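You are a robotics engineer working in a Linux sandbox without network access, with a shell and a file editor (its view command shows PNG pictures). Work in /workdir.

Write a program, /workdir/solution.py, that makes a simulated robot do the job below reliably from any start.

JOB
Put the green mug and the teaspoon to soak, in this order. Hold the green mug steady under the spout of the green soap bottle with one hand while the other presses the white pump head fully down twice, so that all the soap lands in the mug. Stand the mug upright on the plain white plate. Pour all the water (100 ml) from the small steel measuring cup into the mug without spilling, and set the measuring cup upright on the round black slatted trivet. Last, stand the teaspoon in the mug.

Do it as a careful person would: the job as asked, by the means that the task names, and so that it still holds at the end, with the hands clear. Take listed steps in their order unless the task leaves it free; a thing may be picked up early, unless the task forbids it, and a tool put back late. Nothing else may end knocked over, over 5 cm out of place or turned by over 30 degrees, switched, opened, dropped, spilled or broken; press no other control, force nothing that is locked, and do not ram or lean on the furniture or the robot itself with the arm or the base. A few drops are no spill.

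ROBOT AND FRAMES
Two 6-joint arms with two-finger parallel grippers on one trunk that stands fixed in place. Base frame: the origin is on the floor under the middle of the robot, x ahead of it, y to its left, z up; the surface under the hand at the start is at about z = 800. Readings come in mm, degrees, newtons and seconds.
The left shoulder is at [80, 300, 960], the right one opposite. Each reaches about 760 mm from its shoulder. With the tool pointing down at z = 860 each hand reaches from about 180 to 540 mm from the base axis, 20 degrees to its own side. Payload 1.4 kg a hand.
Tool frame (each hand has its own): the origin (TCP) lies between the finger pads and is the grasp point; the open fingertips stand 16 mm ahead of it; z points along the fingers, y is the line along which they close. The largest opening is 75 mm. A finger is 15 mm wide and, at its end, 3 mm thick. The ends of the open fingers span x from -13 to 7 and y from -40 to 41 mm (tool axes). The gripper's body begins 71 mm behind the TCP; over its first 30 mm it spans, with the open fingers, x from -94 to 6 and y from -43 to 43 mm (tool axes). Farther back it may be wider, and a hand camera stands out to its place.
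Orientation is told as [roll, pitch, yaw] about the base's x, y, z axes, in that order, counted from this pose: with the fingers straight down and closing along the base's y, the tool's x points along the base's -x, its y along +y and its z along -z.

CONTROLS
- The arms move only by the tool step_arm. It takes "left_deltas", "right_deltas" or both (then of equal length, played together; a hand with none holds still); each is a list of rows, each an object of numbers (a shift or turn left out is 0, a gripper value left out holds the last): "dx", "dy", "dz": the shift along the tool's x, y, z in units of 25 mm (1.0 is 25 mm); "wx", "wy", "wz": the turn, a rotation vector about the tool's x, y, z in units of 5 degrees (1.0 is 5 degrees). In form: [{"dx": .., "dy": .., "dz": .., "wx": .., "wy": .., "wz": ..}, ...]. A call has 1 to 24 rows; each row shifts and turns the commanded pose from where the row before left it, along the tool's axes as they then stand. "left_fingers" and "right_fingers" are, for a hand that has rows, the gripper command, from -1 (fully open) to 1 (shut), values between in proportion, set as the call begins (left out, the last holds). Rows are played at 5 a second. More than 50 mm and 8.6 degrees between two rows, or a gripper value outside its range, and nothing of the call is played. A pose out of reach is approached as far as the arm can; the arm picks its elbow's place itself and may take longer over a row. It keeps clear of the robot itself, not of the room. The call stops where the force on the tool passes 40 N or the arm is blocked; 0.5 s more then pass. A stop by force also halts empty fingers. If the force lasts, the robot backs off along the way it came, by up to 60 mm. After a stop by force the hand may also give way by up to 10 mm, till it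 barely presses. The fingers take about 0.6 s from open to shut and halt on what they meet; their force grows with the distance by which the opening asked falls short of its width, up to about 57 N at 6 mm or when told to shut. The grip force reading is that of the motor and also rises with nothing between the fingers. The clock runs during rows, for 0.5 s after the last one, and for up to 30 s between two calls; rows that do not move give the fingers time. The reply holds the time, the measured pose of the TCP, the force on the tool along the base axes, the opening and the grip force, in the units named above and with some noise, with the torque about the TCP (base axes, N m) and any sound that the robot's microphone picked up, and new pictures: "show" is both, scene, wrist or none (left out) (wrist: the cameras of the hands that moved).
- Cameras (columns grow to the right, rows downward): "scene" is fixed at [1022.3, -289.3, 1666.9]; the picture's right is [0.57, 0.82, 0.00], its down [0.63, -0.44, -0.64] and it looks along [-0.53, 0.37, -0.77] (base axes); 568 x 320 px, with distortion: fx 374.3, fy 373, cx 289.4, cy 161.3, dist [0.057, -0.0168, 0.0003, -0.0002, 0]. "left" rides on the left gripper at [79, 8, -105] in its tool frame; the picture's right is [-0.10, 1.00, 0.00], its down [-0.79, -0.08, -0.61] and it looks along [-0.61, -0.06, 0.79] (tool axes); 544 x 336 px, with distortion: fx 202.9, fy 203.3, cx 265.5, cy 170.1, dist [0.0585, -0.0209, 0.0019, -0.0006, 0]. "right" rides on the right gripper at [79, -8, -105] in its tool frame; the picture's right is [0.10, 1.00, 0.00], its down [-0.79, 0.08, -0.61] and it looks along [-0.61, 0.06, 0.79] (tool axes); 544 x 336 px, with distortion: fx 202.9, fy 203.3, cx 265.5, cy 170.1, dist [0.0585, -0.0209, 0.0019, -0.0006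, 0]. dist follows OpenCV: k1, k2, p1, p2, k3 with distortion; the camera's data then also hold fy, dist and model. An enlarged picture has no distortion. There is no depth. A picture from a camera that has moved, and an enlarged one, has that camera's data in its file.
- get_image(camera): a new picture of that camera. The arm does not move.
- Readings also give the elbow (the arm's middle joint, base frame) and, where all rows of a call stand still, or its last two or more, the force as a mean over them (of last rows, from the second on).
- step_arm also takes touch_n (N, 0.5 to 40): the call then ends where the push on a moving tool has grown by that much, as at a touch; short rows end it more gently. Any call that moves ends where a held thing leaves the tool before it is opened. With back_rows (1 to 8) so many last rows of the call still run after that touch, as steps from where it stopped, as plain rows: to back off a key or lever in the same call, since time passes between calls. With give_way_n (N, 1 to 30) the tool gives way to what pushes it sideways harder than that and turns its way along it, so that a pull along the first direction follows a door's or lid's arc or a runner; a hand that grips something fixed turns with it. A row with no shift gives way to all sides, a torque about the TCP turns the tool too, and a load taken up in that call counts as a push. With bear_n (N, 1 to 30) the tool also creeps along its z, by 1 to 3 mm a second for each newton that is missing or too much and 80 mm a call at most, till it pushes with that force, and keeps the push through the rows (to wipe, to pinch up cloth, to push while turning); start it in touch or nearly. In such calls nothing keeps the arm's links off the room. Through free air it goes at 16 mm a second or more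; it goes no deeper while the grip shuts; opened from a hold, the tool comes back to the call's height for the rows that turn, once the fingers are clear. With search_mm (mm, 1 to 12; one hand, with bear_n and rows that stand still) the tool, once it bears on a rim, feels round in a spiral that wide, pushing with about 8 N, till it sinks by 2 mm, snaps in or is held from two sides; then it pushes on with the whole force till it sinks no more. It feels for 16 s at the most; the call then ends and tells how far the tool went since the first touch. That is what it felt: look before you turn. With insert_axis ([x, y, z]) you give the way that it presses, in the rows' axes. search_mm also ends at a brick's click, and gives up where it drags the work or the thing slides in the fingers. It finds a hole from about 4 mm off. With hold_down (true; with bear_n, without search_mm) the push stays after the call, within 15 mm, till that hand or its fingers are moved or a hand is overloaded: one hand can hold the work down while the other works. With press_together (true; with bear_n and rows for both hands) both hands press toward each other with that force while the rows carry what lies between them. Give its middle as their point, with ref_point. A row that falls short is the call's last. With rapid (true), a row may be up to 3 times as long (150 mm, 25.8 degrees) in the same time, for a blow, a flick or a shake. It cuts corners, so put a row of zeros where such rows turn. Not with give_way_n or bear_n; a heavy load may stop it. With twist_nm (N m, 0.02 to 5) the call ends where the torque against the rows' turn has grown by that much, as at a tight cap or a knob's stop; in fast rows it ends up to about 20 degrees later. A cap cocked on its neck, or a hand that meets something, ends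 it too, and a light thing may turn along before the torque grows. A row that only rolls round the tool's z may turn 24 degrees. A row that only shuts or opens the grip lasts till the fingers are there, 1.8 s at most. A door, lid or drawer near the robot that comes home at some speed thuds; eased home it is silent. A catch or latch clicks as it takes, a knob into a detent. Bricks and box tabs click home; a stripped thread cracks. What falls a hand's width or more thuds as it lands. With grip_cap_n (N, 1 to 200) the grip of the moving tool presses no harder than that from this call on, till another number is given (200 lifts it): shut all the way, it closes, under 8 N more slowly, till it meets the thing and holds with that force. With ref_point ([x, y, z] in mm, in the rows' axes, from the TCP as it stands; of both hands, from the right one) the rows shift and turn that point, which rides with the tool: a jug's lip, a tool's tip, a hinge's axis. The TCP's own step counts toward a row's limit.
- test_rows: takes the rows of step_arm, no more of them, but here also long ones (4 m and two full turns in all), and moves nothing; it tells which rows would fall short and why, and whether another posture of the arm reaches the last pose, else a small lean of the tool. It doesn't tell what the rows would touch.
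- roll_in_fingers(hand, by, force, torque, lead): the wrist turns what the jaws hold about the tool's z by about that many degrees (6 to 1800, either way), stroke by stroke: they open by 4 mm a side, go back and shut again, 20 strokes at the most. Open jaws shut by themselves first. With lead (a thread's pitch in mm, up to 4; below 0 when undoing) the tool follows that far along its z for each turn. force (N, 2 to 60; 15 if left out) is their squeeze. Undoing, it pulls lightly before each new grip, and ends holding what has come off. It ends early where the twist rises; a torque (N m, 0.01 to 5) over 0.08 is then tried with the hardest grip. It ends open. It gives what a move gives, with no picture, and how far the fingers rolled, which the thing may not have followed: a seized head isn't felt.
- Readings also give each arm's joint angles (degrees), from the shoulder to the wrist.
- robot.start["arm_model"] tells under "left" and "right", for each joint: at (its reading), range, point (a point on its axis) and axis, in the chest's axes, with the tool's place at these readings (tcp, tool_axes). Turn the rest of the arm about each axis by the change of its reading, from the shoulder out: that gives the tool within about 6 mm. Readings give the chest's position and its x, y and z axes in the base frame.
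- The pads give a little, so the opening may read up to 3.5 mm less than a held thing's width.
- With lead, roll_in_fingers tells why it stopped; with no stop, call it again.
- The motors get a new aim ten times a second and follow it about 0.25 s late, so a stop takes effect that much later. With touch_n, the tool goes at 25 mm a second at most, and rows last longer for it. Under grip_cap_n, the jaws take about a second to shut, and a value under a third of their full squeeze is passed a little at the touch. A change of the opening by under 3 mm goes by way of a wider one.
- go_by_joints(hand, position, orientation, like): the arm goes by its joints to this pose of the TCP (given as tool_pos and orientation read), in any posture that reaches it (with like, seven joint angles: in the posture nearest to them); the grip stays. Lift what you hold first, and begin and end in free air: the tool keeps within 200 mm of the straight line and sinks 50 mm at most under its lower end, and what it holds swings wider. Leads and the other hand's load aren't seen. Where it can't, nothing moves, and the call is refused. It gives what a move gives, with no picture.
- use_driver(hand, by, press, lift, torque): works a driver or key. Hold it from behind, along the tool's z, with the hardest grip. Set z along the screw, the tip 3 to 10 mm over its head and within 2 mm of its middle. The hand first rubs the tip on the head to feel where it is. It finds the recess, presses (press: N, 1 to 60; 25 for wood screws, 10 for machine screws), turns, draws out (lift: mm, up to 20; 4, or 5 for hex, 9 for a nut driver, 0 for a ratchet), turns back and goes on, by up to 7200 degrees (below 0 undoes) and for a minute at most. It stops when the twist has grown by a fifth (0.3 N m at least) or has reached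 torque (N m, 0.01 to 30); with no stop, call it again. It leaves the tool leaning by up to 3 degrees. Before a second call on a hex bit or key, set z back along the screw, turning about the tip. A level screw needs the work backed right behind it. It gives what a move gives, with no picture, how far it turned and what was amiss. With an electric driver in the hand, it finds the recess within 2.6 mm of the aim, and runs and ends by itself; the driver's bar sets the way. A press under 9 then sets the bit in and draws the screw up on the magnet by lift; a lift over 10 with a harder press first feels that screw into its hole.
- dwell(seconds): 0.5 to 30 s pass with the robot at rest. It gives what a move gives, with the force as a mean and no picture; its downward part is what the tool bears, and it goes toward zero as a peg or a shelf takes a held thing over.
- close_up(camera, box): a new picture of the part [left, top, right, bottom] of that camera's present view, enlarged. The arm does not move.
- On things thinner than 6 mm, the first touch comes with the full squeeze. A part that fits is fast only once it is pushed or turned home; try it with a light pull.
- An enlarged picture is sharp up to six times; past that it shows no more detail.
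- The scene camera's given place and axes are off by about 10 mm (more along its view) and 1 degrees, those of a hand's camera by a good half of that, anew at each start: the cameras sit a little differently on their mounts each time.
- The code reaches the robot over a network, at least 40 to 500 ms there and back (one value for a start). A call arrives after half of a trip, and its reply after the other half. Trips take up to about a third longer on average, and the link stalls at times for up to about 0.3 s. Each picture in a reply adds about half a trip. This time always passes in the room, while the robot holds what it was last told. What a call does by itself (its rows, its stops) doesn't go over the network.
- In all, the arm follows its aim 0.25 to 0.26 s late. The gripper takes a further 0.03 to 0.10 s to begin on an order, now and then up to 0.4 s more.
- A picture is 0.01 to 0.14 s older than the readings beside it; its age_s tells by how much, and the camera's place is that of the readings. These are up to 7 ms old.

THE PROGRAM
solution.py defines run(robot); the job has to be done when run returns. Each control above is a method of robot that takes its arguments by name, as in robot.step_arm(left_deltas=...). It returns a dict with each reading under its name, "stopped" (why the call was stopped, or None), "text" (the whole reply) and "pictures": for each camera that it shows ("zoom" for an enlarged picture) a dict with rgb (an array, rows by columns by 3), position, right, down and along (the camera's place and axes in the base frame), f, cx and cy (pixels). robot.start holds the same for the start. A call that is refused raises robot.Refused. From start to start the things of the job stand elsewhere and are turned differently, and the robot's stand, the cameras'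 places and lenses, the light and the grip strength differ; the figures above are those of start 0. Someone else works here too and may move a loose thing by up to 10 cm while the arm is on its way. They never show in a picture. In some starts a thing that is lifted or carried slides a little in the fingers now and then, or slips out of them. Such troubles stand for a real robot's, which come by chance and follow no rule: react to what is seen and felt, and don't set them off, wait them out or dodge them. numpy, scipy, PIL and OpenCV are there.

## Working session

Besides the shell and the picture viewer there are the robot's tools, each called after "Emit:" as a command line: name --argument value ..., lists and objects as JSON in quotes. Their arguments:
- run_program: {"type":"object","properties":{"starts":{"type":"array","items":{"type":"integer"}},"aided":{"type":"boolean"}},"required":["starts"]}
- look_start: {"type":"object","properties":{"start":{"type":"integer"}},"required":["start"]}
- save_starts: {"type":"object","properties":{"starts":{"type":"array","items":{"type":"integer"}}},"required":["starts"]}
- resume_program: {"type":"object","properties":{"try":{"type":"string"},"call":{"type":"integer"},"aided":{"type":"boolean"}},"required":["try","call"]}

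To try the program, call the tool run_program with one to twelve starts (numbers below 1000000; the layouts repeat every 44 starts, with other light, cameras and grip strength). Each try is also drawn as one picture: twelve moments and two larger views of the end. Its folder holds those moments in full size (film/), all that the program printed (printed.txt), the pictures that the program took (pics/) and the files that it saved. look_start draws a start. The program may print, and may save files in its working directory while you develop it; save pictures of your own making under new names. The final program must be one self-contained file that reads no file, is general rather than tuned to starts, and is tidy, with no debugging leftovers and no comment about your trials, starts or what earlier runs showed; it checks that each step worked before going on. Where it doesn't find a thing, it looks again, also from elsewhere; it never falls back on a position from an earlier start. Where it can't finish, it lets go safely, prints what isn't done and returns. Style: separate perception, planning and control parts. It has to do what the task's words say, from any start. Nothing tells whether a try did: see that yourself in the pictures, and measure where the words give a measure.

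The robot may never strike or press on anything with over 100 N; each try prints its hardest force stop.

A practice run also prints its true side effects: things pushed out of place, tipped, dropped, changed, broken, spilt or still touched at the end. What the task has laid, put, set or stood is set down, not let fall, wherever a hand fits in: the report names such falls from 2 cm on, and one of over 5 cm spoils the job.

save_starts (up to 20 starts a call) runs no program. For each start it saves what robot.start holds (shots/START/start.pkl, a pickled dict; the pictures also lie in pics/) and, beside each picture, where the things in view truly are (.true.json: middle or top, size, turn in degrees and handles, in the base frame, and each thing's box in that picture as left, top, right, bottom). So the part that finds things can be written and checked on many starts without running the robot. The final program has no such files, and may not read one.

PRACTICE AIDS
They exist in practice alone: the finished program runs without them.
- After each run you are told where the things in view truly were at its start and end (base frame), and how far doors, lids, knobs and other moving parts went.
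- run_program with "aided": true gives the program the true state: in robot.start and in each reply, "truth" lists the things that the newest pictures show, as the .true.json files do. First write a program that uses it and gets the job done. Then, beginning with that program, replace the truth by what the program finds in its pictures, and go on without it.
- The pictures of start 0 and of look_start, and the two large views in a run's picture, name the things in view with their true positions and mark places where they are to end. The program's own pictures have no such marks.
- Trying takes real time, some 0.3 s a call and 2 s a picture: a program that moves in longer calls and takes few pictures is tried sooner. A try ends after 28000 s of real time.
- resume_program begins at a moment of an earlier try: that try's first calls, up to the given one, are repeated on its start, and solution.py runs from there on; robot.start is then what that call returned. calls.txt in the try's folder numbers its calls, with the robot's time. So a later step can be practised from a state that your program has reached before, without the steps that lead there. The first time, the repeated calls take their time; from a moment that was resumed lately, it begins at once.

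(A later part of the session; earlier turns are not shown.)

```bash
cd /workdir; wc -l src/*.py
```

```text
  200 src/a_geometry.py
   85 src/a_models.py
  592 src/b_perception.py
  482 src/c_planning.py
   99 src/d_control.py
 1458 total
```

```bash
cd /workdir; cat src/a_geometry.py src/a_models.py
```

```text
"""Soak a mug and a teaspoon: soap, plate, water, trivet, spoon.

The file has five parts: geometry, perception, planning, control and the job itself.
Lengths are in mm, angles in degrees, forces in N. Poses are 4x4 matrices in the base frame.
"""
from dataclasses import dataclass, field, replace

import cv2
import numpy as np
from scipy.spatial.distance import cdist
from scipy.spatial.transform import Rotation

# ======================================================================================
# GEOMETRY: poses, the arms, the things of the job
# ======================================================================================

TABLE_Z = 800.0
SIDES = ("left", "right")
SIGN = {"left": 1.0, "right": -1.0}
UP = np.array([0.0, 0.0, 1.0])


class Trouble(Exception):
    """A step did not work out; it may be tried again."""


class GiveUp(Exception):
    """The job cannot be finished."""


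def other_side(side):
    return "right" if side == "left" else "left"


def wrap(angle):
    return (np.asarray(angle) + 180.0) % 360.0 - 180.0


def length(vectors):
    return np.linalg.norm(vectors, axis=-1)


def direction(azimuth):
    """Horizontal unit vectors."""
    a = np.radians(azimuth)
    return np.stack([np.cos(a), np.sin(a), np.zeros_like(a)], -1)


def azimuth_of(vectors):
    return np.degrees(np.arctan2(vectors[..., 1], vectors[..., 0]))


def shift(offset):
    offset = np.asarray(offset, float)
    result = np.tile(np.eye(4), offset.shape[:-1] + (1, 1))
    result[..., :3, 3] = offset
    return result


def turn(axis, angle):
    """Turn about the x, y or z axis."""
    angle = np.radians(np.asarray(angle, float))
    i, j = {"x": (1, 2), "y": (2, 0), "z": (0, 1)}[axis]
    result = np.tile(np.eye(4), angle.shape + (1, 1))
    result[..., i, i] = result[..., j, j] = np.cos(angle)
    result[..., j, i] = np.sin(angle)
    result[..., i, j] = -np.sin(angle)
    return result


def twist(six):
    """Pose from a shift and a rotation vector."""
    six = np.asarray(six, float)
    result = shift(six[..., :3])
    matrices = Rotation.from_rotvec(np.radians(six[..., 3:]).reshape(-1, 3)).as_matrix()
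    result[..., :3, :3] = matrices.reshape(six.shape[:-1] + (3, 3))
    return result


def untwist(poses):
    """Shift and rotation vector of a pose."""
    vectors = Rotation.from_matrix(poses[..., :3, :3].reshape(-1, 3, 3)).as_rotvec()
    return np.concatenate([poses[..., :3, 3], np.degrees(vectors).reshape(poses.shape[:-2] + (3,))], -1)


def inverse(poses):
    result = np.zeros_like(poses)
    result[..., :3, :3] = np.swapaxes(poses[..., :3, :3], -1, -2)
    result[..., :3, 3] = -(result[..., :3, :3] @ poses[..., :3, 3:])[..., 0]
    result[..., 3, 3] = 1.0
    return result


def carry(poses, points):
    """Points given in a frame, seen from the frame's parent."""
    points = np.asarray(points, float)
    if points.ndim == 1:
        return poses[..., :3, :3] @ points + poses[..., :3, 3]
    return points @ np.swapaxes(poses[..., :3, :3], -1, -2) + poses[..., None, :3, 3]


def standing(x, y, yaw=0.0, z=TABLE_Z):
    """Pose of a thing that stands upright."""
    x, y, yaw, z = np.broadcast_arrays(x, y, yaw, z)
    return shift(np.stack([x, y, z], -1)) @ turn("z", yaw)


def yaw_of(poses):
    return azimuth_of(poses[..., :3, 0])


def lean_of(poses):
    return np.degrees(np.arccos(np.clip(poses[..., 2, 2], -1.0, 1.0)))


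def between(first, last, count):
    """Evenly spaced poses on the straight way from one pose to another."""
    return first @ twist(np.linspace(0.0, 1.0, count)[:, None] * untwist(inverse(first) @ last))


# ---- The arm. Joints: base yaw, shoulder, elbow, wrist pitch, wrist side, roll. ----

FINGERS_DOWN = np.diag([-1.0, 1.0, -1.0, 1.0])
UPPER_ARM = 264.0
FOREARM = np.array([245.0, 0.0, 60.0])
SHOULDER_OFFSET = 20.0
WRIST_LINK = 74.0
WRIST_TO_TCP = np.array([44.0, 0.0, 166.3])
JOINT_LOW = np.array([-130.0, -86.0, 16.0, -87.0, -87.0, -117.0])
JOINT_HIGH = np.array([130.0, 116.0, 173.0, 87.0, 87.0, 117.0])
STIFFNESS = np.array([80.0, 80.0, 80.0, 10.0, 10.0, 10.0])
DEADBAND = np.array([0.2, 0.55, 0.48, 0.4, 0.4, 0.35])


def arm_root(side):
    return np.array([60.0, 300.0 * SIGN[side], 960.0])


def pointing(position, heading, tilt):
    """Tool pose whose fingers close level and tilt from straight down toward a heading."""
    return shift(position) @ turn("z", heading) @ turn("y", -np.asarray(tilt, float)) @ FINGERS_DOWN


def link_poses(joints, side):
    """Frames of the six joints, and the tool's."""
    q = np.moveaxis(np.asarray(joints, float), -1, 0)
    base = shift(arm_root(side)) @ turn("z", q[0])
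    upper = base @ shift([SHOULDER_OFFSET, 0, 0]) @ turn("y", q[1])
    fore = upper @ shift([0, 0, UPPER_ARM]) @ turn("y", q[2] - 90.0)
    pitch = fore @ shift(FOREARM) @ turn("y", q[3] - 90.0)
    wrist = pitch @ shift([0, 0, -WRIST_LINK]) @ turn("x", q[4])
    roll = wrist @ turn("z", q[5])
    return base, upper, fore, pitch, wrist, roll, roll @ FINGERS_DOWN @ shift(WRIST_TO_TCP)


def forward(joints, side):
    return link_poses(joints, side)[-1]


def backward(poses, side):
    """Joint angles for tool poses; NaN where the wrist is out of reach."""
    wrist = carry(poses, -WRIST_TO_TCP) - arm_root(side)
    yaw = azimuth_of(wrist)
    hand = turn("z", -yaw) @ poses @ FINGERS_DOWN
    pitch = np.arctan2(hand[..., 0, 2], hand[..., 2, 2])
    sideways = np.degrees(np.arcsin(np.clip(-hand[..., 1, 2], -1.0, 1.0)))
    roll = np.degrees(np.arctan2(hand[..., 1, 0], hand[..., 1, 1]))
    out = length(wrist[..., :2]) - SHOULDER_OFFSET + WRIST_LINK * np.sin(pitch)
    up = wrist[..., 2] + WRIST_LINK * np.cos(pitch)
    fore = length(FOREARM)
    cosine = (out ** 2 + up ** 2 - UPPER_ARM ** 2 - fore ** 2) / (2.0 * UPPER_ARM * fore)
    bend = np.arccos(np.where(np.abs(cosine) <= 1.0, cosine, np.nan))
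    shoulder = np.degrees(np.arctan2(out, up) - np.arctan2(fore * np.sin(bend), UPPER_ARM + fore * np.cos(bend)))
    elbow = np.degrees(bend + np.arctan2(FOREARM[2], FOREARM[0]))
    return np.stack([yaw, shoulder, elbow, wrap(np.degrees(pitch) + 180.0 - shoulder - elbow), sideways, roll], -1)


def joint_room(joints):
    """Degrees left to the nearest joint limit; negative where there is no solution."""
    room = np.minimum(joints - JOINT_LOW, JOINT_HIGH - joints).min(-1)
    return np.where(np.isnan(room), -99.0, room)


def joint_sag(joints, side, point, weight):
    """How far the soft joints give under a weight that hangs at a point of the tool."""
    *frames, tool = link_poses(joints, side)
    where = carry(tool, point)
    torques = [(np.cross(where - frame[..., :3, 3], -UP) * frame[..., :3, axis]).sum(-1)
               for frame, axis in zip(frames, (2, 1, 1, 1, 0, 2))]
    return np.degrees(np.stack(torques, -1) / 1000.0 / STIFFNESS) * np.asarray(weight)[..., None]


def read_joints(reply, side):
    rotation = Rotation.from_euler("xyz", reply[side + "_orientation"], degrees=True)
    tool = twist(np.r_[reply[side + "_tool_pos"], np.degrees(rotation.as_rotvec())]) @ FINGERS_DOWN
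    joints = backward(tool, side)
    if np.isnan(joints).any() or joints[2] < 30.0:
        a, sign = reply[side + "_joint angles"], SIGN[side]
        joints = np.array([-sign * a[0], a[1], a[3], a[4], sign * (a[5] - 90.0), sign * a[6]])
    return joints
from a_geometry import *  # dev-only

# ---- Solids: upright drums (radius, bottom, top) and beads (x, y, z, radius). ----


def spaced(points, count):
    """Evenly spaced points on a line through the given ones."""
    points = np.asarray(points, float)
    way = np.r_[0.0, np.cumsum(length(np.diff(points, axis=0)))]
    return np.stack([np.interp(np.linspace(0.0, way[-1], count), way, column) for column in points.T], -1)


def beads(points, count, radius):
    return np.c_[spaced(points, count), np.full(count, float(radius))]


def arc(radius, height, first=-180.0, last=180.0):
    return radius * direction(np.linspace(first, last, 73)) + height * UP


def move_beads(poses, spheres):
    centres = carry(poses, spheres[:, :3])
    return np.concatenate([centres, np.broadcast_to(spheres[:, 3:], centres.shape[:-1] + (1,))], -1)


def finger_beads(opening, sign):
    ridges = (beads([(4, 2, 14), (4, 2, -64)], 6, 2), beads([(-5, 2, 14), (-58, 4, -42), (-92, 4, -54)], 8, 2),
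              beads([(3, 5, -12), (3, 22, -54), (3, 22, -64)], 5, 3), beads([(-28, 8, -12), (-57, 16, -43), (-91, 21, -60)], 4, 3))
    return (np.vstack(ridges) + [0, opening / 2.0, 0, 0]) * [1, sign, 1, 1]


PALM = np.vstack([beads([(-6, y, -78), (-82, y, -78)], 4, 14) for y in (-31, 0, 31)])
MOTOR = beads([(-44, 0, -108), (-44, 0, -166)], 3, 34)
CAMERA_STALK = np.vstack([beads([(0, 0, -117), (56, 0, -117)], 4, 12), [(84, 0, -113, 23)]])
LIMBS = ((4, beads([(0, 0, 20), (0, 0, 74)], 2, 42)), (2, beads([(0, 0, 0), (60, 0, 60)], 2, 46)),
         (2, beads([(95, 0, 60), (215, 0, 60)], 4, 36)), (1, beads([(0, 0, 60), (0, 0, 225)], 4, 42)))
FINGERTIP = np.array([5.0, 0.0, 15.0])
BEAM_MIDDLE, BEAM_HALF = np.array([40.0, 0.0, 755.0]), np.array([120.0, 435.0, 100.0])
MAST = (-35.0, 0.0, 30.0, 850.0, 2000.0)


def hand_parts(opening):
    """The convex parts of a hand, in its tool frame."""
    return [finger_beads(opening, 1), finger_beads(opening, -1), PALM, MOTOR, CAMERA_STALK]


def arm_parts(joints, side, opening):
    """The convex parts of a hand and its arm."""
    frames = link_poses(joints, side)
    return ([move_beads(frames[-1], part) for part in hand_parts(opening)]
            + [move_beads(frames[link], part) for link, part in LIMBS])


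@dataclass
class Solid:
    drums: tuple = ()
    beads: np.ndarray = field(default_factory=lambda: np.zeros((0, 4)))

    def parts(self):
        """The convex parts, each as beads."""
        drums = [np.vstack([beads(arc(radius, height), 13, 0)[1:] for height in (bottom, (bottom + top) / 2, top)])
                 for radius, bottom, top in self.drums]
        return drums + ([self.beads] if len(self.beads) else [])


# Each thing's frame: origin under its axis (the spoon's: under its bowl), x toward its handle or spout.
MUG_RADIUS, MUG_HEIGHT, MUG_FLOOR = 39.0, 95.0, 6.0
CUP_RADIUS, CUP_HEIGHT = 39.0, 52.0
MUG_HANDLE = np.array([(42, 0, 80), (54, 0, 82), (65, 0, 76), (71, 0, 65), (71, 0, 52), (65, 0, 37), (54, 0, 25), (42, 0, 18)])
SPOON_HANDLE = np.array([(22, 0, 10), (37, 0, 13), (52, 0, 12), (72, 0, 7.2), (95, 0, 3.2), (116, 0, 2.8)])
SPOON_TIP = np.array([-23.0, 0.0, 8.0])
PUMP_TOP, NOZZLE = np.array([0.0, 0.0, 176.0]), np.array([71.0, 0.0, 153.0])
PUMP_STROKE = 13.0
SEAT_HEIGHT = {"table": 0.0, "plate": 6.0, "trivet": 18.0}

SOLIDS = {
    "mug": Solid(((MUG_RADIUS, 0, MUG_HEIGHT),), beads(MUG_HANDLE, 8, 8)),
    "cup": Solid(((CUP_RADIUS, 0, CUP_HEIGHT),), beads([(48, 0, 49), (117, 0, 49)], 6, 10)),
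    "spoon": Solid((), np.vstack([beads(SPOON_HANDLE, 8, 4), beads([(-10, 0, 6), (10, 0, 6)], 2, 13)])),
    "bottle": Solid(((40, 0, 108), (17, 108, 176)), beads([(20, 0, 168), (71, 0, 168), (71, 0, 157)], 8, 4)),
    "plate": Solid(((100, 0, 20),)),
    "trivet": Solid(((90, 0, 18),)),
    "roll": Solid(((56, 0, 230),)),
    "jug": Solid(((62, 0, 145),)),
}
```

```bash
cd /workdir; cat src/c_planning.py
```

```text
from b_perception import *  # dev-only

# ======================================================================================
# PLANNING: free space, routes, grasps and the order of moves
# ======================================================================================

LEVER = np.array([10.0, 10.0, 7.5, 4.2, 3.2, 2.5])
HOVER = 50.0
NARROW = 20.0
PUMP_FORCE = 16.0


def travel(first, last):
    """About how far the arm's parts move between two postures."""
    return length((last - first) * LEVER)


def raised(poses, height):
    return shift(np.multiply.outer(height, UP)) @ poses


def combinations(*choices):
    return [grid.ravel() for grid in np.meshgrid(*[np.asarray(c, float) for c in choices], indexing="ij")]


def shortfall(values, plenty):
    return (1.0 - np.clip(values / plenty, 0.0, 1.0)) ** 2


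def sphere_gap(these, those):
    return (cdist(these[:, :3], those[:, :3]) - those[:, 3]).min(1) - these[:, 3]


class Space:
    """Where one arm can go among the things and the other arm, as the belief has them."""

    FAR = 60.0

    def __init__(self, belief, table, side, without=(), hollow=(), other_arm=True, floor=TABLE_Z):
        self.side, self.table, self.floor = side, table, floor
        self.base, self.offset = belief.base(side), belief.model_joints(side) - belief.joints[side]
        self.drums, self.clouds = [("mast", MAST, False)], []
        for name in belief.anchor:
            if name not in without and belief.holder.get(name) != side:
                pose, solid = belief.pose(name), SOLIDS[name]
                x, y, z = pose[:3, 3]
                self.drums += [(name, (x, y, radius, z + bottom, z + top), name in hollow) for radius, bottom, top in solid.drums]
                self.clouds += [(name, move_beads(pose, solid.beads))] if len(solid.beads) else []
        if other_arm:
            other = other_side(side)
            self.clouds += [("arm", move_beads(belief.base(other), part))
                            for part in arm_parts(belief.model_joints(other), other, belief.opening[other])]

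    def joints(self, tools):
        """What the joints should read for the tool truly to be at these poses."""
        return backward(inverse(self.base) @ tools, self.side) - self.offset

    def tool(self, joints):
        return self.base @ forward(joints + self.offset, self.side)

    def arm(self, joints, opening):
        return [move_beads(self.base, part) for part in arm_parts(joints + self.offset, self.side, opening)]

    def gaps(self, spheres, ignore=()):
        """How far each sphere is from the nearest thing, leaving the table aside."""
        flat = spheres.reshape(-1, 4)
        x, y, z, radii = np.ascontiguousarray(flat.T, np.float32)
        gap = np.minimum(self.table.clutter_distance(flat), length(np.maximum(np.abs(flat[:, :3] - BEAM_MIDDLE) - BEAM_HALF, 0.0)))
        for name, (cx, cy, radius, bottom, top), hollow in self.drums:
            near = np.flatnonzero((np.abs(x - cx) < radius + self.FAR + radii) & (np.abs(y - cy) < radius + self.FAR + radii))
            if name not in ignore and len(near):
                out, over = np.hypot(x[near] - cx, y[near] - cy) - radius, np.maximum(bottom - z[near], z[near] - top)
                out = np.abs(out + 2.0) - 2.0 if hollow else out
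                distance = np.hypot(np.maximum(out, 0.0), np.maximum(over, 0.0)) + np.minimum(np.maximum(out, over), 0.0)
                gap[near] = np.minimum(gap[near], distance)
        gap = gap - radii
        for name, cloud in self.clouds:
            low, high = (cloud[:, :3] - cloud[:, 3:]).min(0) - self.FAR, (cloud[:, :3] + cloud[:, 3:]).max(0) + self.FAR
            near = np.flatnonzero((y > low[1] - radii) & (y < high[1] + radii) & (z > low[2] - radii) & (z < high[2] + radii)
                                  & (x > low[0] - radii) & (x < high[0] + radii))
            if name not in ignore and len(near):
                gap[near] = np.minimum(gap[near], sphere_gap(flat[near], cloud))
        return np.minimum(gap, self.FAR).reshape(spheres.shape[:-1])

    def clearance(self, joints, opening, load=None, ignore=(), touching=False):
        """The smallest gap of the arm and its load (beads in the tool's frame) in each posture.

        The load may meet the things in ignore; with touching, it and the fingers may meet the table.
        """
        if len(joints) > 1500:
            return np.concatenate([self.clearance(part, opening, load, ignore, touching) for part in np.array_split(joints, 2)])
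        parts = self.arm(joints, opening)
        gap = self.gaps(np.concatenate(parts, 1)).min(1)
        hand = np.concatenate(parts[2 * touching:5], 1)
        if load is not None:
            carried = move_beads(self.tool(joints), load)
            gap = np.minimum(gap, self.gaps(carried, ignore).min(1))
            hand = hand if touching else np.concatenate([hand, carried], 1)
        gap = np.minimum(gap, (hand[..., 2] - hand[..., 3]).min(1) - self.floor)
        own = np.concatenate([parts[-1], np.tile(np.r_[arm_root(self.side) - 35.0 * UP, 65.0], (len(joints), 1, 1))], 1)
        hand = hand[:, ::2, None]
        return np.minimum(gap, (length(hand[..., :3] - own[:, None, :, :3]) - hand[..., 3] - own[:, None, :, 3]).min((1, 2)))

    def strain(self, paths, opening, load=None, ignore=()):
        """A cost for each path of tool poses that grows near joint limits and obstacles."""
        joints = self.joints(paths)
        room = np.minimum(joint_room(joints), np.nan_to_num(0.6 * (joints[..., 2] - 20.0))).min(-1)
        able = (room > 1.0) & (np.abs(np.diff(joints, axis=-2)).max((-1, -2), initial=0.0) < 70.0)
        costs = np.full(len(paths), np.inf)
        if able.any():
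            gap = self.clearance(joints[able].reshape(-1, 6), opening, load, ignore, True).reshape(able.sum(), -1).min(1)
            costs[able] = np.where(gap > 3.0, 3.0 * shortfall(room[able], 22.0) + 4.0 * shortfall(gap, 30.0), np.inf)
        return costs


def load_beads(name, hold):
    """A held thing's beads in the tool's frame; hold is the tool's pose in the thing's frame."""
    return move_beads(inverse(hold), np.vstack(SOLIDS[name].parts()))


class Router:
    """Finds a way between two postures, as legs that are straight in the joints.

    A held vessel is kept level. The margin to obstacles tapers toward ends that lie closer to them.
    """

    MARGIN, TAPER, STEP = 26.0, 0.16, 20.0

    def __init__(self, space, opening, name=None, hold=None):
        self.space, self.opening = space, opening
        self.load = None if name is None else load_beads(name, hold)
        self.up = hold[2, :3] if name in ("mug", "cup") else None
        self.rng = np.random.default_rng(1)

    def _level(self, joints):
        if self.up is None:
            return joints
        tools = self.space.tool(joints)
        up = tools[:, :3, :3] @ self.up
        axis = np.cross(up, UP)
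        sine = length(axis)[:, None] + 1e-9
        tools[:, :3, :3] = twist(np.c_[0 * axis, axis / sine * np.degrees(np.arctan2(sine, up[:, 2:]))])[:, :3, :3] @ tools[:, :3, :3]
        return self.space.joints(tools)

    def _legs(self, firsts, lasts):
        firsts, lasts = np.broadcast_arrays(np.atleast_2d(firsts), np.atleast_2d(lasts))
        counts = 2 + np.int32(travel(firsts, lasts) / self.STEP)
        cuts = np.cumsum(counts)
        joints = self._level(np.vstack([np.linspace(a, b, n) for a, b, n in zip(firsts, lasts, counts)]))
        joints[cuts - counts], joints[cuts - 1] = firsts, lasts
        return np.split(joints, cuts[:-1])

    def _free(self, joints):
        free = joint_room(joints) > min(joint_room(self.ends).min(), 1.0) - 0.5
        if free.any():
            needed = np.minimum((self.end_gaps - 1.5 + self.TAPER * travel(joints[free, None], self.ends)).min(1), self.MARGIN)
            free[free] = self.space.clearance(joints[free], self.opening, self.load) >= needed
        return free

    def _passable(self, firsts, lasts):
        legs = self._legs(firsts, lasts)
        passable = np.array([travel(leg[1:], leg[:-1]).max() < 3.5 * self.STEP for leg in legs])
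        for part in (slice(2, None, 4), slice(None)):
            checked = [leg[part] if len(leg) > 4 else leg for leg, ok in zip(legs, passable) if ok]
            if checked:
                cuts = np.cumsum([0] + [len(leg) for leg in checked[:-1]])
                passable[passable] = np.logical_and.reduceat(self._free(np.vstack(checked)), cuts)
        return passable

    def _samples(self, count, width):
        share = np.clip(self.rng.uniform(-0.4, 1.4, (count, 1)), 0.0, 1.0)
        scatter = width * self.rng.uniform(0.1, 1.0, (count, 1)) * self.rng.standard_normal((count, 6)) / np.sqrt(LEVER * 10.0)
        tools = self.space.tool(self.ends[0] + share * (self.ends[1] - self.ends[0]) + scatter)
        tools = raised(tools, self.rng.uniform(0.0, 1.0, count) ** 2 * 220.0)
        joints = self.space.joints(tools[(tools[:, 0, 3] > 140.0) & (tools[:, 2, 3] < 1300.0)])
        joints = self._level(joints[joint_room(joints) > -20.0])
        return joints[self._free(joints)][:100]

    def _waypoints(self):
        """Grow a tree from each end till some posture can be reached from both."""
        trees = [[[end]] for end in self.ends]
        for width in (150.0, 220.0, 120.0, 300.0, 200.0, 400.0, 250.0, 300.0):
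            nodes, grown = self._samples(500, width), []
            if not len(nodes):
                continue
            for tree in trees:
                tips = np.array([branch[-1] for branch in tree])
                parents = (travel(nodes[:, None], tips) + [60.0 * len(branch) for branch in tree]).argmin(1)
                grown.append({i: tree[parents[i]] + [nodes[i]] for i in np.flatnonzero(self._passable(tips[parents], nodes))})
                tree += grown[-1].values()
            ways = [np.array(grown[0][i] + grown[1][i][-2::-1]) for i in grown[0] if i in grown[1]]
            if ways:
                return min(ways, key=lambda way: travel(way[1:], way[:-1]).sum())
        return None

    def route(self, start, goal):
        """The legs of a way from start to goal, or None."""
        self.ends = np.array([start, goal])
        self.end_gaps = self.space.clearance(self.ends, self.opening, self.load)
        way = self.ends if self._passable(start, goal)[0] else self._waypoints()
        if way is None:
            return None
        legs = []
        while len(way) > 1:
            skip = 1 + np.flatnonzero(np.r_[True, self._passable(way[0], way[2:]) if len(way) > 2 else []]).max()
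            legs, way = legs + self._legs(way[0], way[skip]), way[skip:]
        return legs


def way_up(space, joints, height):
    """Legs that lift an empty hand out from among the things, stepping aside first where that helps."""
    start, facing = space.tool(joints), turn("z", joints[0])
    tilts, heights = np.arange(0.0, 60.0, 1.5), np.linspace(start[2, 3], max(height, start[2, 3] + 10.0), 16)
    attitudes = facing @ turn("y", -tilts) @ inverse(facing) @ shift(-start[:3, 3]) @ start
    best = (-np.inf, None)
    for aside in [np.zeros(3)] + [way * direction(azimuth) for way in (20.0, 40.0, 70.0) for azimuth in np.arange(0.0, 360.0, 30.0)]:
        first = space.joints(between(start, shift(aside) @ start, 6))
        places = start[:3, 3] + aside + np.outer(heights - start[2, 3], UP)
        options = space.joints(shift(places)[:, None] @ attitudes)
        able = (joint_room(options) > min(joint_room(joints), 2.0) - 0.5) & (options[..., 2] > min(joints[2], 28.0) - 0.5)
        rise = options[np.arange(len(heights)), np.maximum.accumulate(able.argmax(1))]
        path = np.vstack([first, rise])
        if able.any(1).all() and (joint_room(path) > -1.5).all():
            gaps = space.clearance(path, NARROW)
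            gone = np.r_[0.0, np.cumsum(length(np.diff(space.tool(path)[:, :3, 3], axis=0)))]
            merit = np.minimum(gaps - np.minimum(gaps[0] + 0.6 * gone, 30.0), 0.0).min() - 0.05 * length(aside)
            best = max(best, (merit, [first, rise] if aside.any() else [rise]), key=lambda pair: pair[0])
    return best[1]


def viewpoints(space, belief, target, earlier=()):
    """Postures from which a hand's camera has a near and open view of a point, the best first."""
    side, rng = space.side, np.random.default_rng(len(earlier))
    heading, tilt, distance, u, v = rng.uniform([-80, 0, 200, -0.6, -0.6], [80, 55, 480, 0.6, -0.2], (1500, 5)).T
    attitudes = pointing(np.zeros(3), azimuth_of(target - arm_root(side)) + heading, tilt)
    rays = np.c_[u, v, np.ones_like(u)]
    seen = carry(belief.mount[side], rays * (distance / length(rays))[:, None])
    tools = shift(target - (attitudes[:, :3, :3] @ seen[..., None])[..., 0]) @ attitudes
    eyes = (tools @ belief.mount[side])[:, :3, 3]
    costs = space.strain(tools[:, None], NARROW) + distance / 100.0
    able = np.flatnonzero(np.isfinite(costs))
    if not len(able):
        return []
    joints, costs, eyes = space.joints(tools[able]), costs[able], eyes[able]
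    toward = (eyes - target) / distance[able, None]
    line = target + toward[:, None] * np.arange(70.0, 200.0, 20.0)[:, None]
    costs += 3.0 * shortfall(space.gaps(np.concatenate([line, 0 * line[..., :1]], -1)).min(1), 25.0)
    costs += 3.0 * shortfall(toward[:, 2], 0.8) + travel(joints, belief.joints[side]) / 1000.0
    for eye in earlier:
        costs += 4.0 * shortfall(length(toward - (eye - target) / length(eye - target)), 0.8)
    costs[space.clearance(joints, NARROW) < 30.0] = np.inf
    return [(costs[i], joints[i]) for i in np.argsort(costs)[:4] if np.isfinite(costs[i])]


@dataclass(eq=False)
class Grasp:
    """A way to hold a thing. Poses are the tool's in the thing's frame."""
    hold: np.ndarray
    opening: float
    widths: tuple
    cost: float = 0.0
    wobbles: np.ndarray = field(default_factory=lambda: np.eye(4)[None])
    wobble_costs: np.ndarray = field(default_factory=lambda: np.zeros(1))

    def approaches(self, pose):
        """Tool poses from which the closing fingers get this hold on a thing."""
        return pose @ self.wobbles @ self.hold


def mug_grasps():
    handle = [Grasp(pointing([64, 0, 68], 180, tilt), 44, (9, 19), cost) for tilt, cost in ((32, 0.3), (45, 0), (58, 0))]
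    handle += [Grasp(pointing([66, 0, 66], 0, tilt), 44, (9, 19), 1.0) for tilt in (0, 15)]
    return handle + [Grasp(pointing(37 * direction(azimuth) + 88 * UP, azimuth + way, tilt), 34, (2, 16), cost)
                     for azimuth in np.arange(60.0, 301.0, 30.0) for way in (90, -90)
                     for tilt, cost in ((15, 1.0), (32, 0.7), (45, 0.5), (58, 0.7))]


def cup_grasps():
    return [Grasp(pointing([85, 0, 49.5], heading, tilt), 44, (13, 22), cost) for heading, tilt, cost in
            ((180, 0, 0.4), (180, 15, 0.2), (180, 28, 0), (180, 40, 0), (180, 50, 0), (180, 59, 0.2),
             (0, 0, 0.4), (0, 15, 0.4), (0, 28, 0.4), (0, 40, 0.6))]


def spoon_grasps():
    """The fingertips go down to the table; jaws that are a little askew turn the spoon into line."""
    grasps = []
    for along, slopes in ((72.0, (0, 8, -8, 15, -15)), (86.0, (0, 6, -6))):
        slope, skew = combinations(slopes, (0, 10, -10, 20, -20))
        wobbles = shift([along, 0, 0]) @ turn("z", skew) @ turn("x", slope) @ shift([-along, 0, 0])
        for heading, tilt in zip(*combinations((0, 180), (0, 15, 30, 43))):
            hold = pointing([along, 0, 0], heading, tilt) @ shift([-6.0 * min(tilt / 15.0, 1.0), 0, -16])
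            grasps.append(Grasp(hold, 26, (0.6, 10), 0.0, wobbles, (slope / 11.0) ** 2 + (skew / 18.0) ** 2))
    return grasps


GRASPS = {"mug": mug_grasps(), "cup": cup_grasps(), "spoon": spoon_grasps()}


@dataclass
class Station:
    """The ways in which a held thing can do one step: for each, a few of its poses and a cost."""
    name: str
    paths: np.ndarray
    costs: np.ndarray
    meets: tuple = ()
    lets_go: bool = True

    def rate(self, space, grasp):
        opening = grasp.opening if self.lets_go else grasp.widths[1]
        return self.costs + space.strain(self.paths @ grasp.hold, opening, load_beads(self.name, grasp.hold), self.meets)


def seat_station(belief, name, support):
    """Stand a thing on a support, near its middle."""
    centre = belief.pose(support)[:3, 3]
    limit = {"plate": 22.0, "trivet": 40.0}[support]
    homeward = [azimuth_of(arm_root(side) - centre) for side in SIDES]
    places = np.vstack([np.zeros(3)] + [share * limit * direction(way) for way in homeward for share in (0.5, 1.0)])
    place, yaw = combinations(range(len(places)), np.arange(0.0, 360.0, 15.0))
    offsets = places[place.astype(int)]
    seats = standing(*(centre + offsets)[:, :2].T, yaw, TABLE_Z + SEAT_HEIGHT[support])
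    return Station(name, np.stack([raised(seats, HOVER), seats], 1), 0.8 * (length(offsets) / limit) ** 2, (support,))


def spare_station(belief, space, name):
    """Lay a thing down on bare table, to take it up in another way."""
    spots = space.table.spots()
    room = np.minimum(space.table.room(spots), space.gaps(np.c_[spots, np.full((len(spots), 2), [TABLE_Z + 15.0, 0.0])]) + 15.0)
    distances = np.array([length(spots - arm_root(side)[:2]) for side in SIDES])
    able = (room > 68.0) & (distances.min(0) < 640.0) & (distances.min(0) > 260.0)
    spots = spots[able][peaks(spots[able], -distances.max(0)[able], 55.0, 9 if name == "mug" else 14)]
    spot, yaw = combinations(range(len(spots)), np.arange(0.0, 360.0, 30.0 if name == "mug" else 15.0))
    seats = standing(*spots[spot.astype(int)].T, yaw)
    if name == "spoon":
        seats = seats @ shift([-50.0, 0, 0])
        seats = seats[space.table.room(carry(seats, np.array([SPOON_TIP, SPOON_HANDLE[-1]]))).min(1) > 35.0]
    return Station(name, np.stack([raised(seats, HOVER), seats], 1), np.zeros(len(seats)))


def pouring(mug, angles, heading, lip, swing):
    """Poses of the cup as it tips, with its lip close over the middle of the mug."""
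    tip, past_middle = np.radians(np.clip(angles, 0.1, 90.0)), 3.0
    height = MUG_HEIGHT + 9.0 + np.minimum(CUP_HEIGHT * np.cos(tip), (MUG_RADIUS + past_middle) / np.tan(tip))
    heading = heading + swing * np.asarray(angles) / 100.0
    return (shift(mug[:3, 3] + past_middle * direction(heading) + np.multiply.outer(height, UP)) @ turn("z", heading)
            @ turn("y", angles) @ turn("z", -lip) @ shift(-CUP_RADIUS * direction(lip) - CUP_HEIGHT * UP))


class PourStation(Station):
    LAST_ANGLE = 104.0
    WAYS = np.array(combinations(np.arange(0.0, 360.0, 15.0), (70, 90, 110, 130, 155, 180, 205, 230, 250, 270, 290), (0, 35, -35))).T

    def __init__(self, belief):
        angles = np.linspace(0.0, self.LAST_ANGLE, 5)
        paths = pouring(belief.pose("mug"), angles, *self.WAYS.T[..., None])
        super().__init__("cup", paths, 0.4 * np.abs(self.WAYS[:, 2]) / 35.0, ("mug",), False)


def spoon_station(belief):
    """Lower the spoon into the mug, bowl first, leaning a little or not at all."""
    lean, toward, spin, drop = combinations((0, 11, 22), np.arange(0.0, 360.0, 45.0), np.arange(0.0, 360.0, 20.0), (3, 13))
    lean, toward, spin, drop = (values[(lean > 0) | (toward == 0)] for values in (lean, toward, spin, drop))
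    tips = belief.pose("mug")[:3, 3] + np.outer(MUG_FLOOR + drop, UP) - 0.62 * lean[:, None] * direction(toward)
    attitudes = turn("z", toward) @ turn("y", lean - 90.0) @ turn("x", spin) @ shift(-SPOON_TIP)
    above = belief.pose("mug")[:3, 3] + (MUG_HEIGHT + 22.0) * UP
    mouth = belief.pose("mug")[:3, 3] + (MUG_HEIGHT - 35.0) * UP
    paths = np.stack([shift(above) @ attitudes, shift(mouth) @ attitudes, shift(tips) @ attitudes], 1)
    return Station("spoon", paths, 0.5 * (lean / 22.0) ** 2 + 0.08 * drop, ("mug", "plate"))


def press_paths(belief):
    """Tool poses with the fingertips over the pump head, on it, and at the end of its stroke."""
    top = carry(belief.pose("bottle"), PUMP_TOP)
    heading, tilt = combinations(np.arange(0.0, 360.0, 12.0), (20, 35, 48, 58, 66, 74))
    touch = pointing(top, heading, tilt) @ shift(-FINGERTIP)
    return np.stack([raised(touch, 30.0), touch, raised(touch, -PUMP_STROKE)], 1), ((tilt - 50.0) / 35.0) ** 2


def pressing_aim(joints, side, share=1.0):
    """The command under which the soft joints press the fingertips down."""
    return joints + joint_sag(joints, side, FINGERTIP, share * PUMP_FORCE)


class SoapStation(Station):
    """Hold the mug under the nozzle in such a way that the other hand can press the pump."""

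    def __init__(self, planner):
        bottle = planner.belief.pose("bottle")
        holds = bottle @ standing(87.0, 0.0, np.arange(0.0, 360.0, 15.0), 24.0)
        super().__init__("mug", np.stack([shift(25.0 * bottle[:3, 0]) @ holds, holds], 1), np.zeros(len(holds)), (), False)
        self.stream = move_beads(bottle, beads([NOZZLE, NOZZLE - 60.0 * UP], 7, 4))
        self.presses = {side: self._presses(planner, side) for side in SIDES}

    @staticmethod
    def _presses(planner, side):
        """Each press as its index, its cost, and the room that the arm and its command take."""
        space = planner.space(side, without=("bottle", "mug"), other_arm=False)
        paths, costs = press_paths(planner.belief)
        costs = costs + space.strain(paths, 2.0)
        presses = []
        for i in np.argsort(costs)[:min(np.isfinite(costs).sum(), 24)]:
            joints = space.joints(paths[i])
            aims = pressing_aim(joints[-1], side, np.array([0.35, 0.7, 1.0]))
            if joint_room(aims).min() > 1.0:
                swept = [part[:, ::3 if len(part[0]) > 12 else 1].reshape(-1, 4) for part in space.arm(np.vstack([joints[::2], aims]), 2.0)]
                presses.append((i, costs[i] + 2.0 * abs(joints[-1, 4]) / 90.0, np.vstack(swept)))
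        return presses

    def press_costs(self, side, holder):
        """What each press by a hand costs beside the other arm's beads."""
        gaps = np.array([sphere_gap(holder, swept).min() for _, _, swept in self.presses[side]])
        return np.where(gaps > 8.0, [cost for _, cost, _ in self.presses[side]] + 5.0 * shortfall(gaps, 50.0), np.inf)

    def rate(self, space, grasp):
        costs = super().rate(space, grasp)
        order = np.argsort(costs)[:min(np.isfinite(costs).sum(), 5)]
        result = np.full(len(costs), np.inf)
        for i in order:
            parts = space.arm(space.joints(self.paths[i, -1] @ grasp.hold), grasp.widths[1])
            if sphere_gap(np.vstack(parts), self.stream).min() > 12.0:
                holder = np.vstack([part[::3 if len(part) > 12 else 1] for part in parts[:-1]])
                result[i] = costs[i] + self.press_costs(other_side(space.side), holder).min(initial=np.inf)
        return result


class Planner:
    """Chooses hands, grasps and places so that all the steps left for a thing can be done."""

    REGRASP = 3.0

    def __init__(self, belief, table):
        self.belief, self.table = belief, table

    def space(self, side, **options):
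        return Space(self.belief, self.table, side, **options)

    def _spaces(self, name):
        return {side: self.space(side, without=(name,), hollow=("mug",), other_arm=False) for side in SIDES}

    def _costs_ahead(self, name, stations, holds, spare=None):
        """What all steps cost from each hold on: if the next move is the first step, and if it is to lay the thing down."""
        spaces, picking = self._spaces(name), np.array([grasp.cost for _, grasp in holds])
        if spare is not None:
            placing = np.array([spare.rate(spaces[side], grasp) for side, grasp in holds]).reshape(len(holds), -1)
        ahead, lying = np.zeros(len(holds)), None
        for station in stations[::-1]:
            doing = ahead + [station.rate(spaces[side], grasp).min() if np.isfinite(cost) else np.inf
                             for (side, grasp), cost in zip(holds, ahead)]
            ahead = doing
            for _ in range(0 if spare is None else 2):
                lying = self.REGRASP + (placing + (picking + ahead)[:, None]).min(0)
                ahead = np.minimum(doing, (placing + lying).min(1, initial=np.inf))
        return ahead, doing, None if spare is None else placing + lying

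    def picks(self, name, stations):
        """Ways to take a thing up, the best first, as (side, grasp, tool pose)."""
        spaces, pose, options = self._spaces(name), self.belief.pose(name), []
        holds = [(side, grasp) for side in SIDES for grasp in GRASPS[name]]
        for side, grasp in holds:
            tools = grasp.approaches(pose)
            costs = grasp.cost + grasp.wobble_costs + spaces[side].strain(np.stack([raised(tools, HOVER), tools], 1), grasp.opening)
            options.append((costs.min(), tools[costs.argmin()]))
        taking = np.array([cost for cost, _ in options])
        able, totals = np.flatnonzero(np.isfinite(taking)), np.full(len(holds), np.inf)
        totals[able] = taking[able] + self._costs_ahead(name, stations, [holds[i] for i in able])[0]
        if len(able) and totals.min() > taking.min() + self.REGRASP + 1.5 * len(stations):
            totals = taking + self._costs_ahead(name, stations, holds, spare_station(self.belief, spaces["left"], name))[0]
        self.totals = np.sort(totals)  # dev-only
        return [(*holds[i], options[i][1]) for i in np.argsort(totals) if np.isfinite(totals[i])]

    def next_station(self, name, stations, side, grasp):
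        """Where a held thing goes next, and what each way of that station costs."""
        space = self._spaces(name)[side]
        direct = self._costs_ahead(name, stations, [(side, grasp)])[0][0]
        self.totals = [direct]  # dev-only
        if direct > self.REGRASP + 1.5 * len(stations):
            spare = spare_station(self.belief, space, name)
            holds = [(side, replace(grasp, cost=np.inf))] + [(hand, other) for hand in SIDES for other in GRASPS[name]]
            _, doing, laying = self._costs_ahead(name, stations, holds, spare)
            if laying[0].min(initial=np.inf) < doing[0] - 0.5:
                return spare, laying[0]
        return stations[0], stations[0].rate(space, grasp)
```

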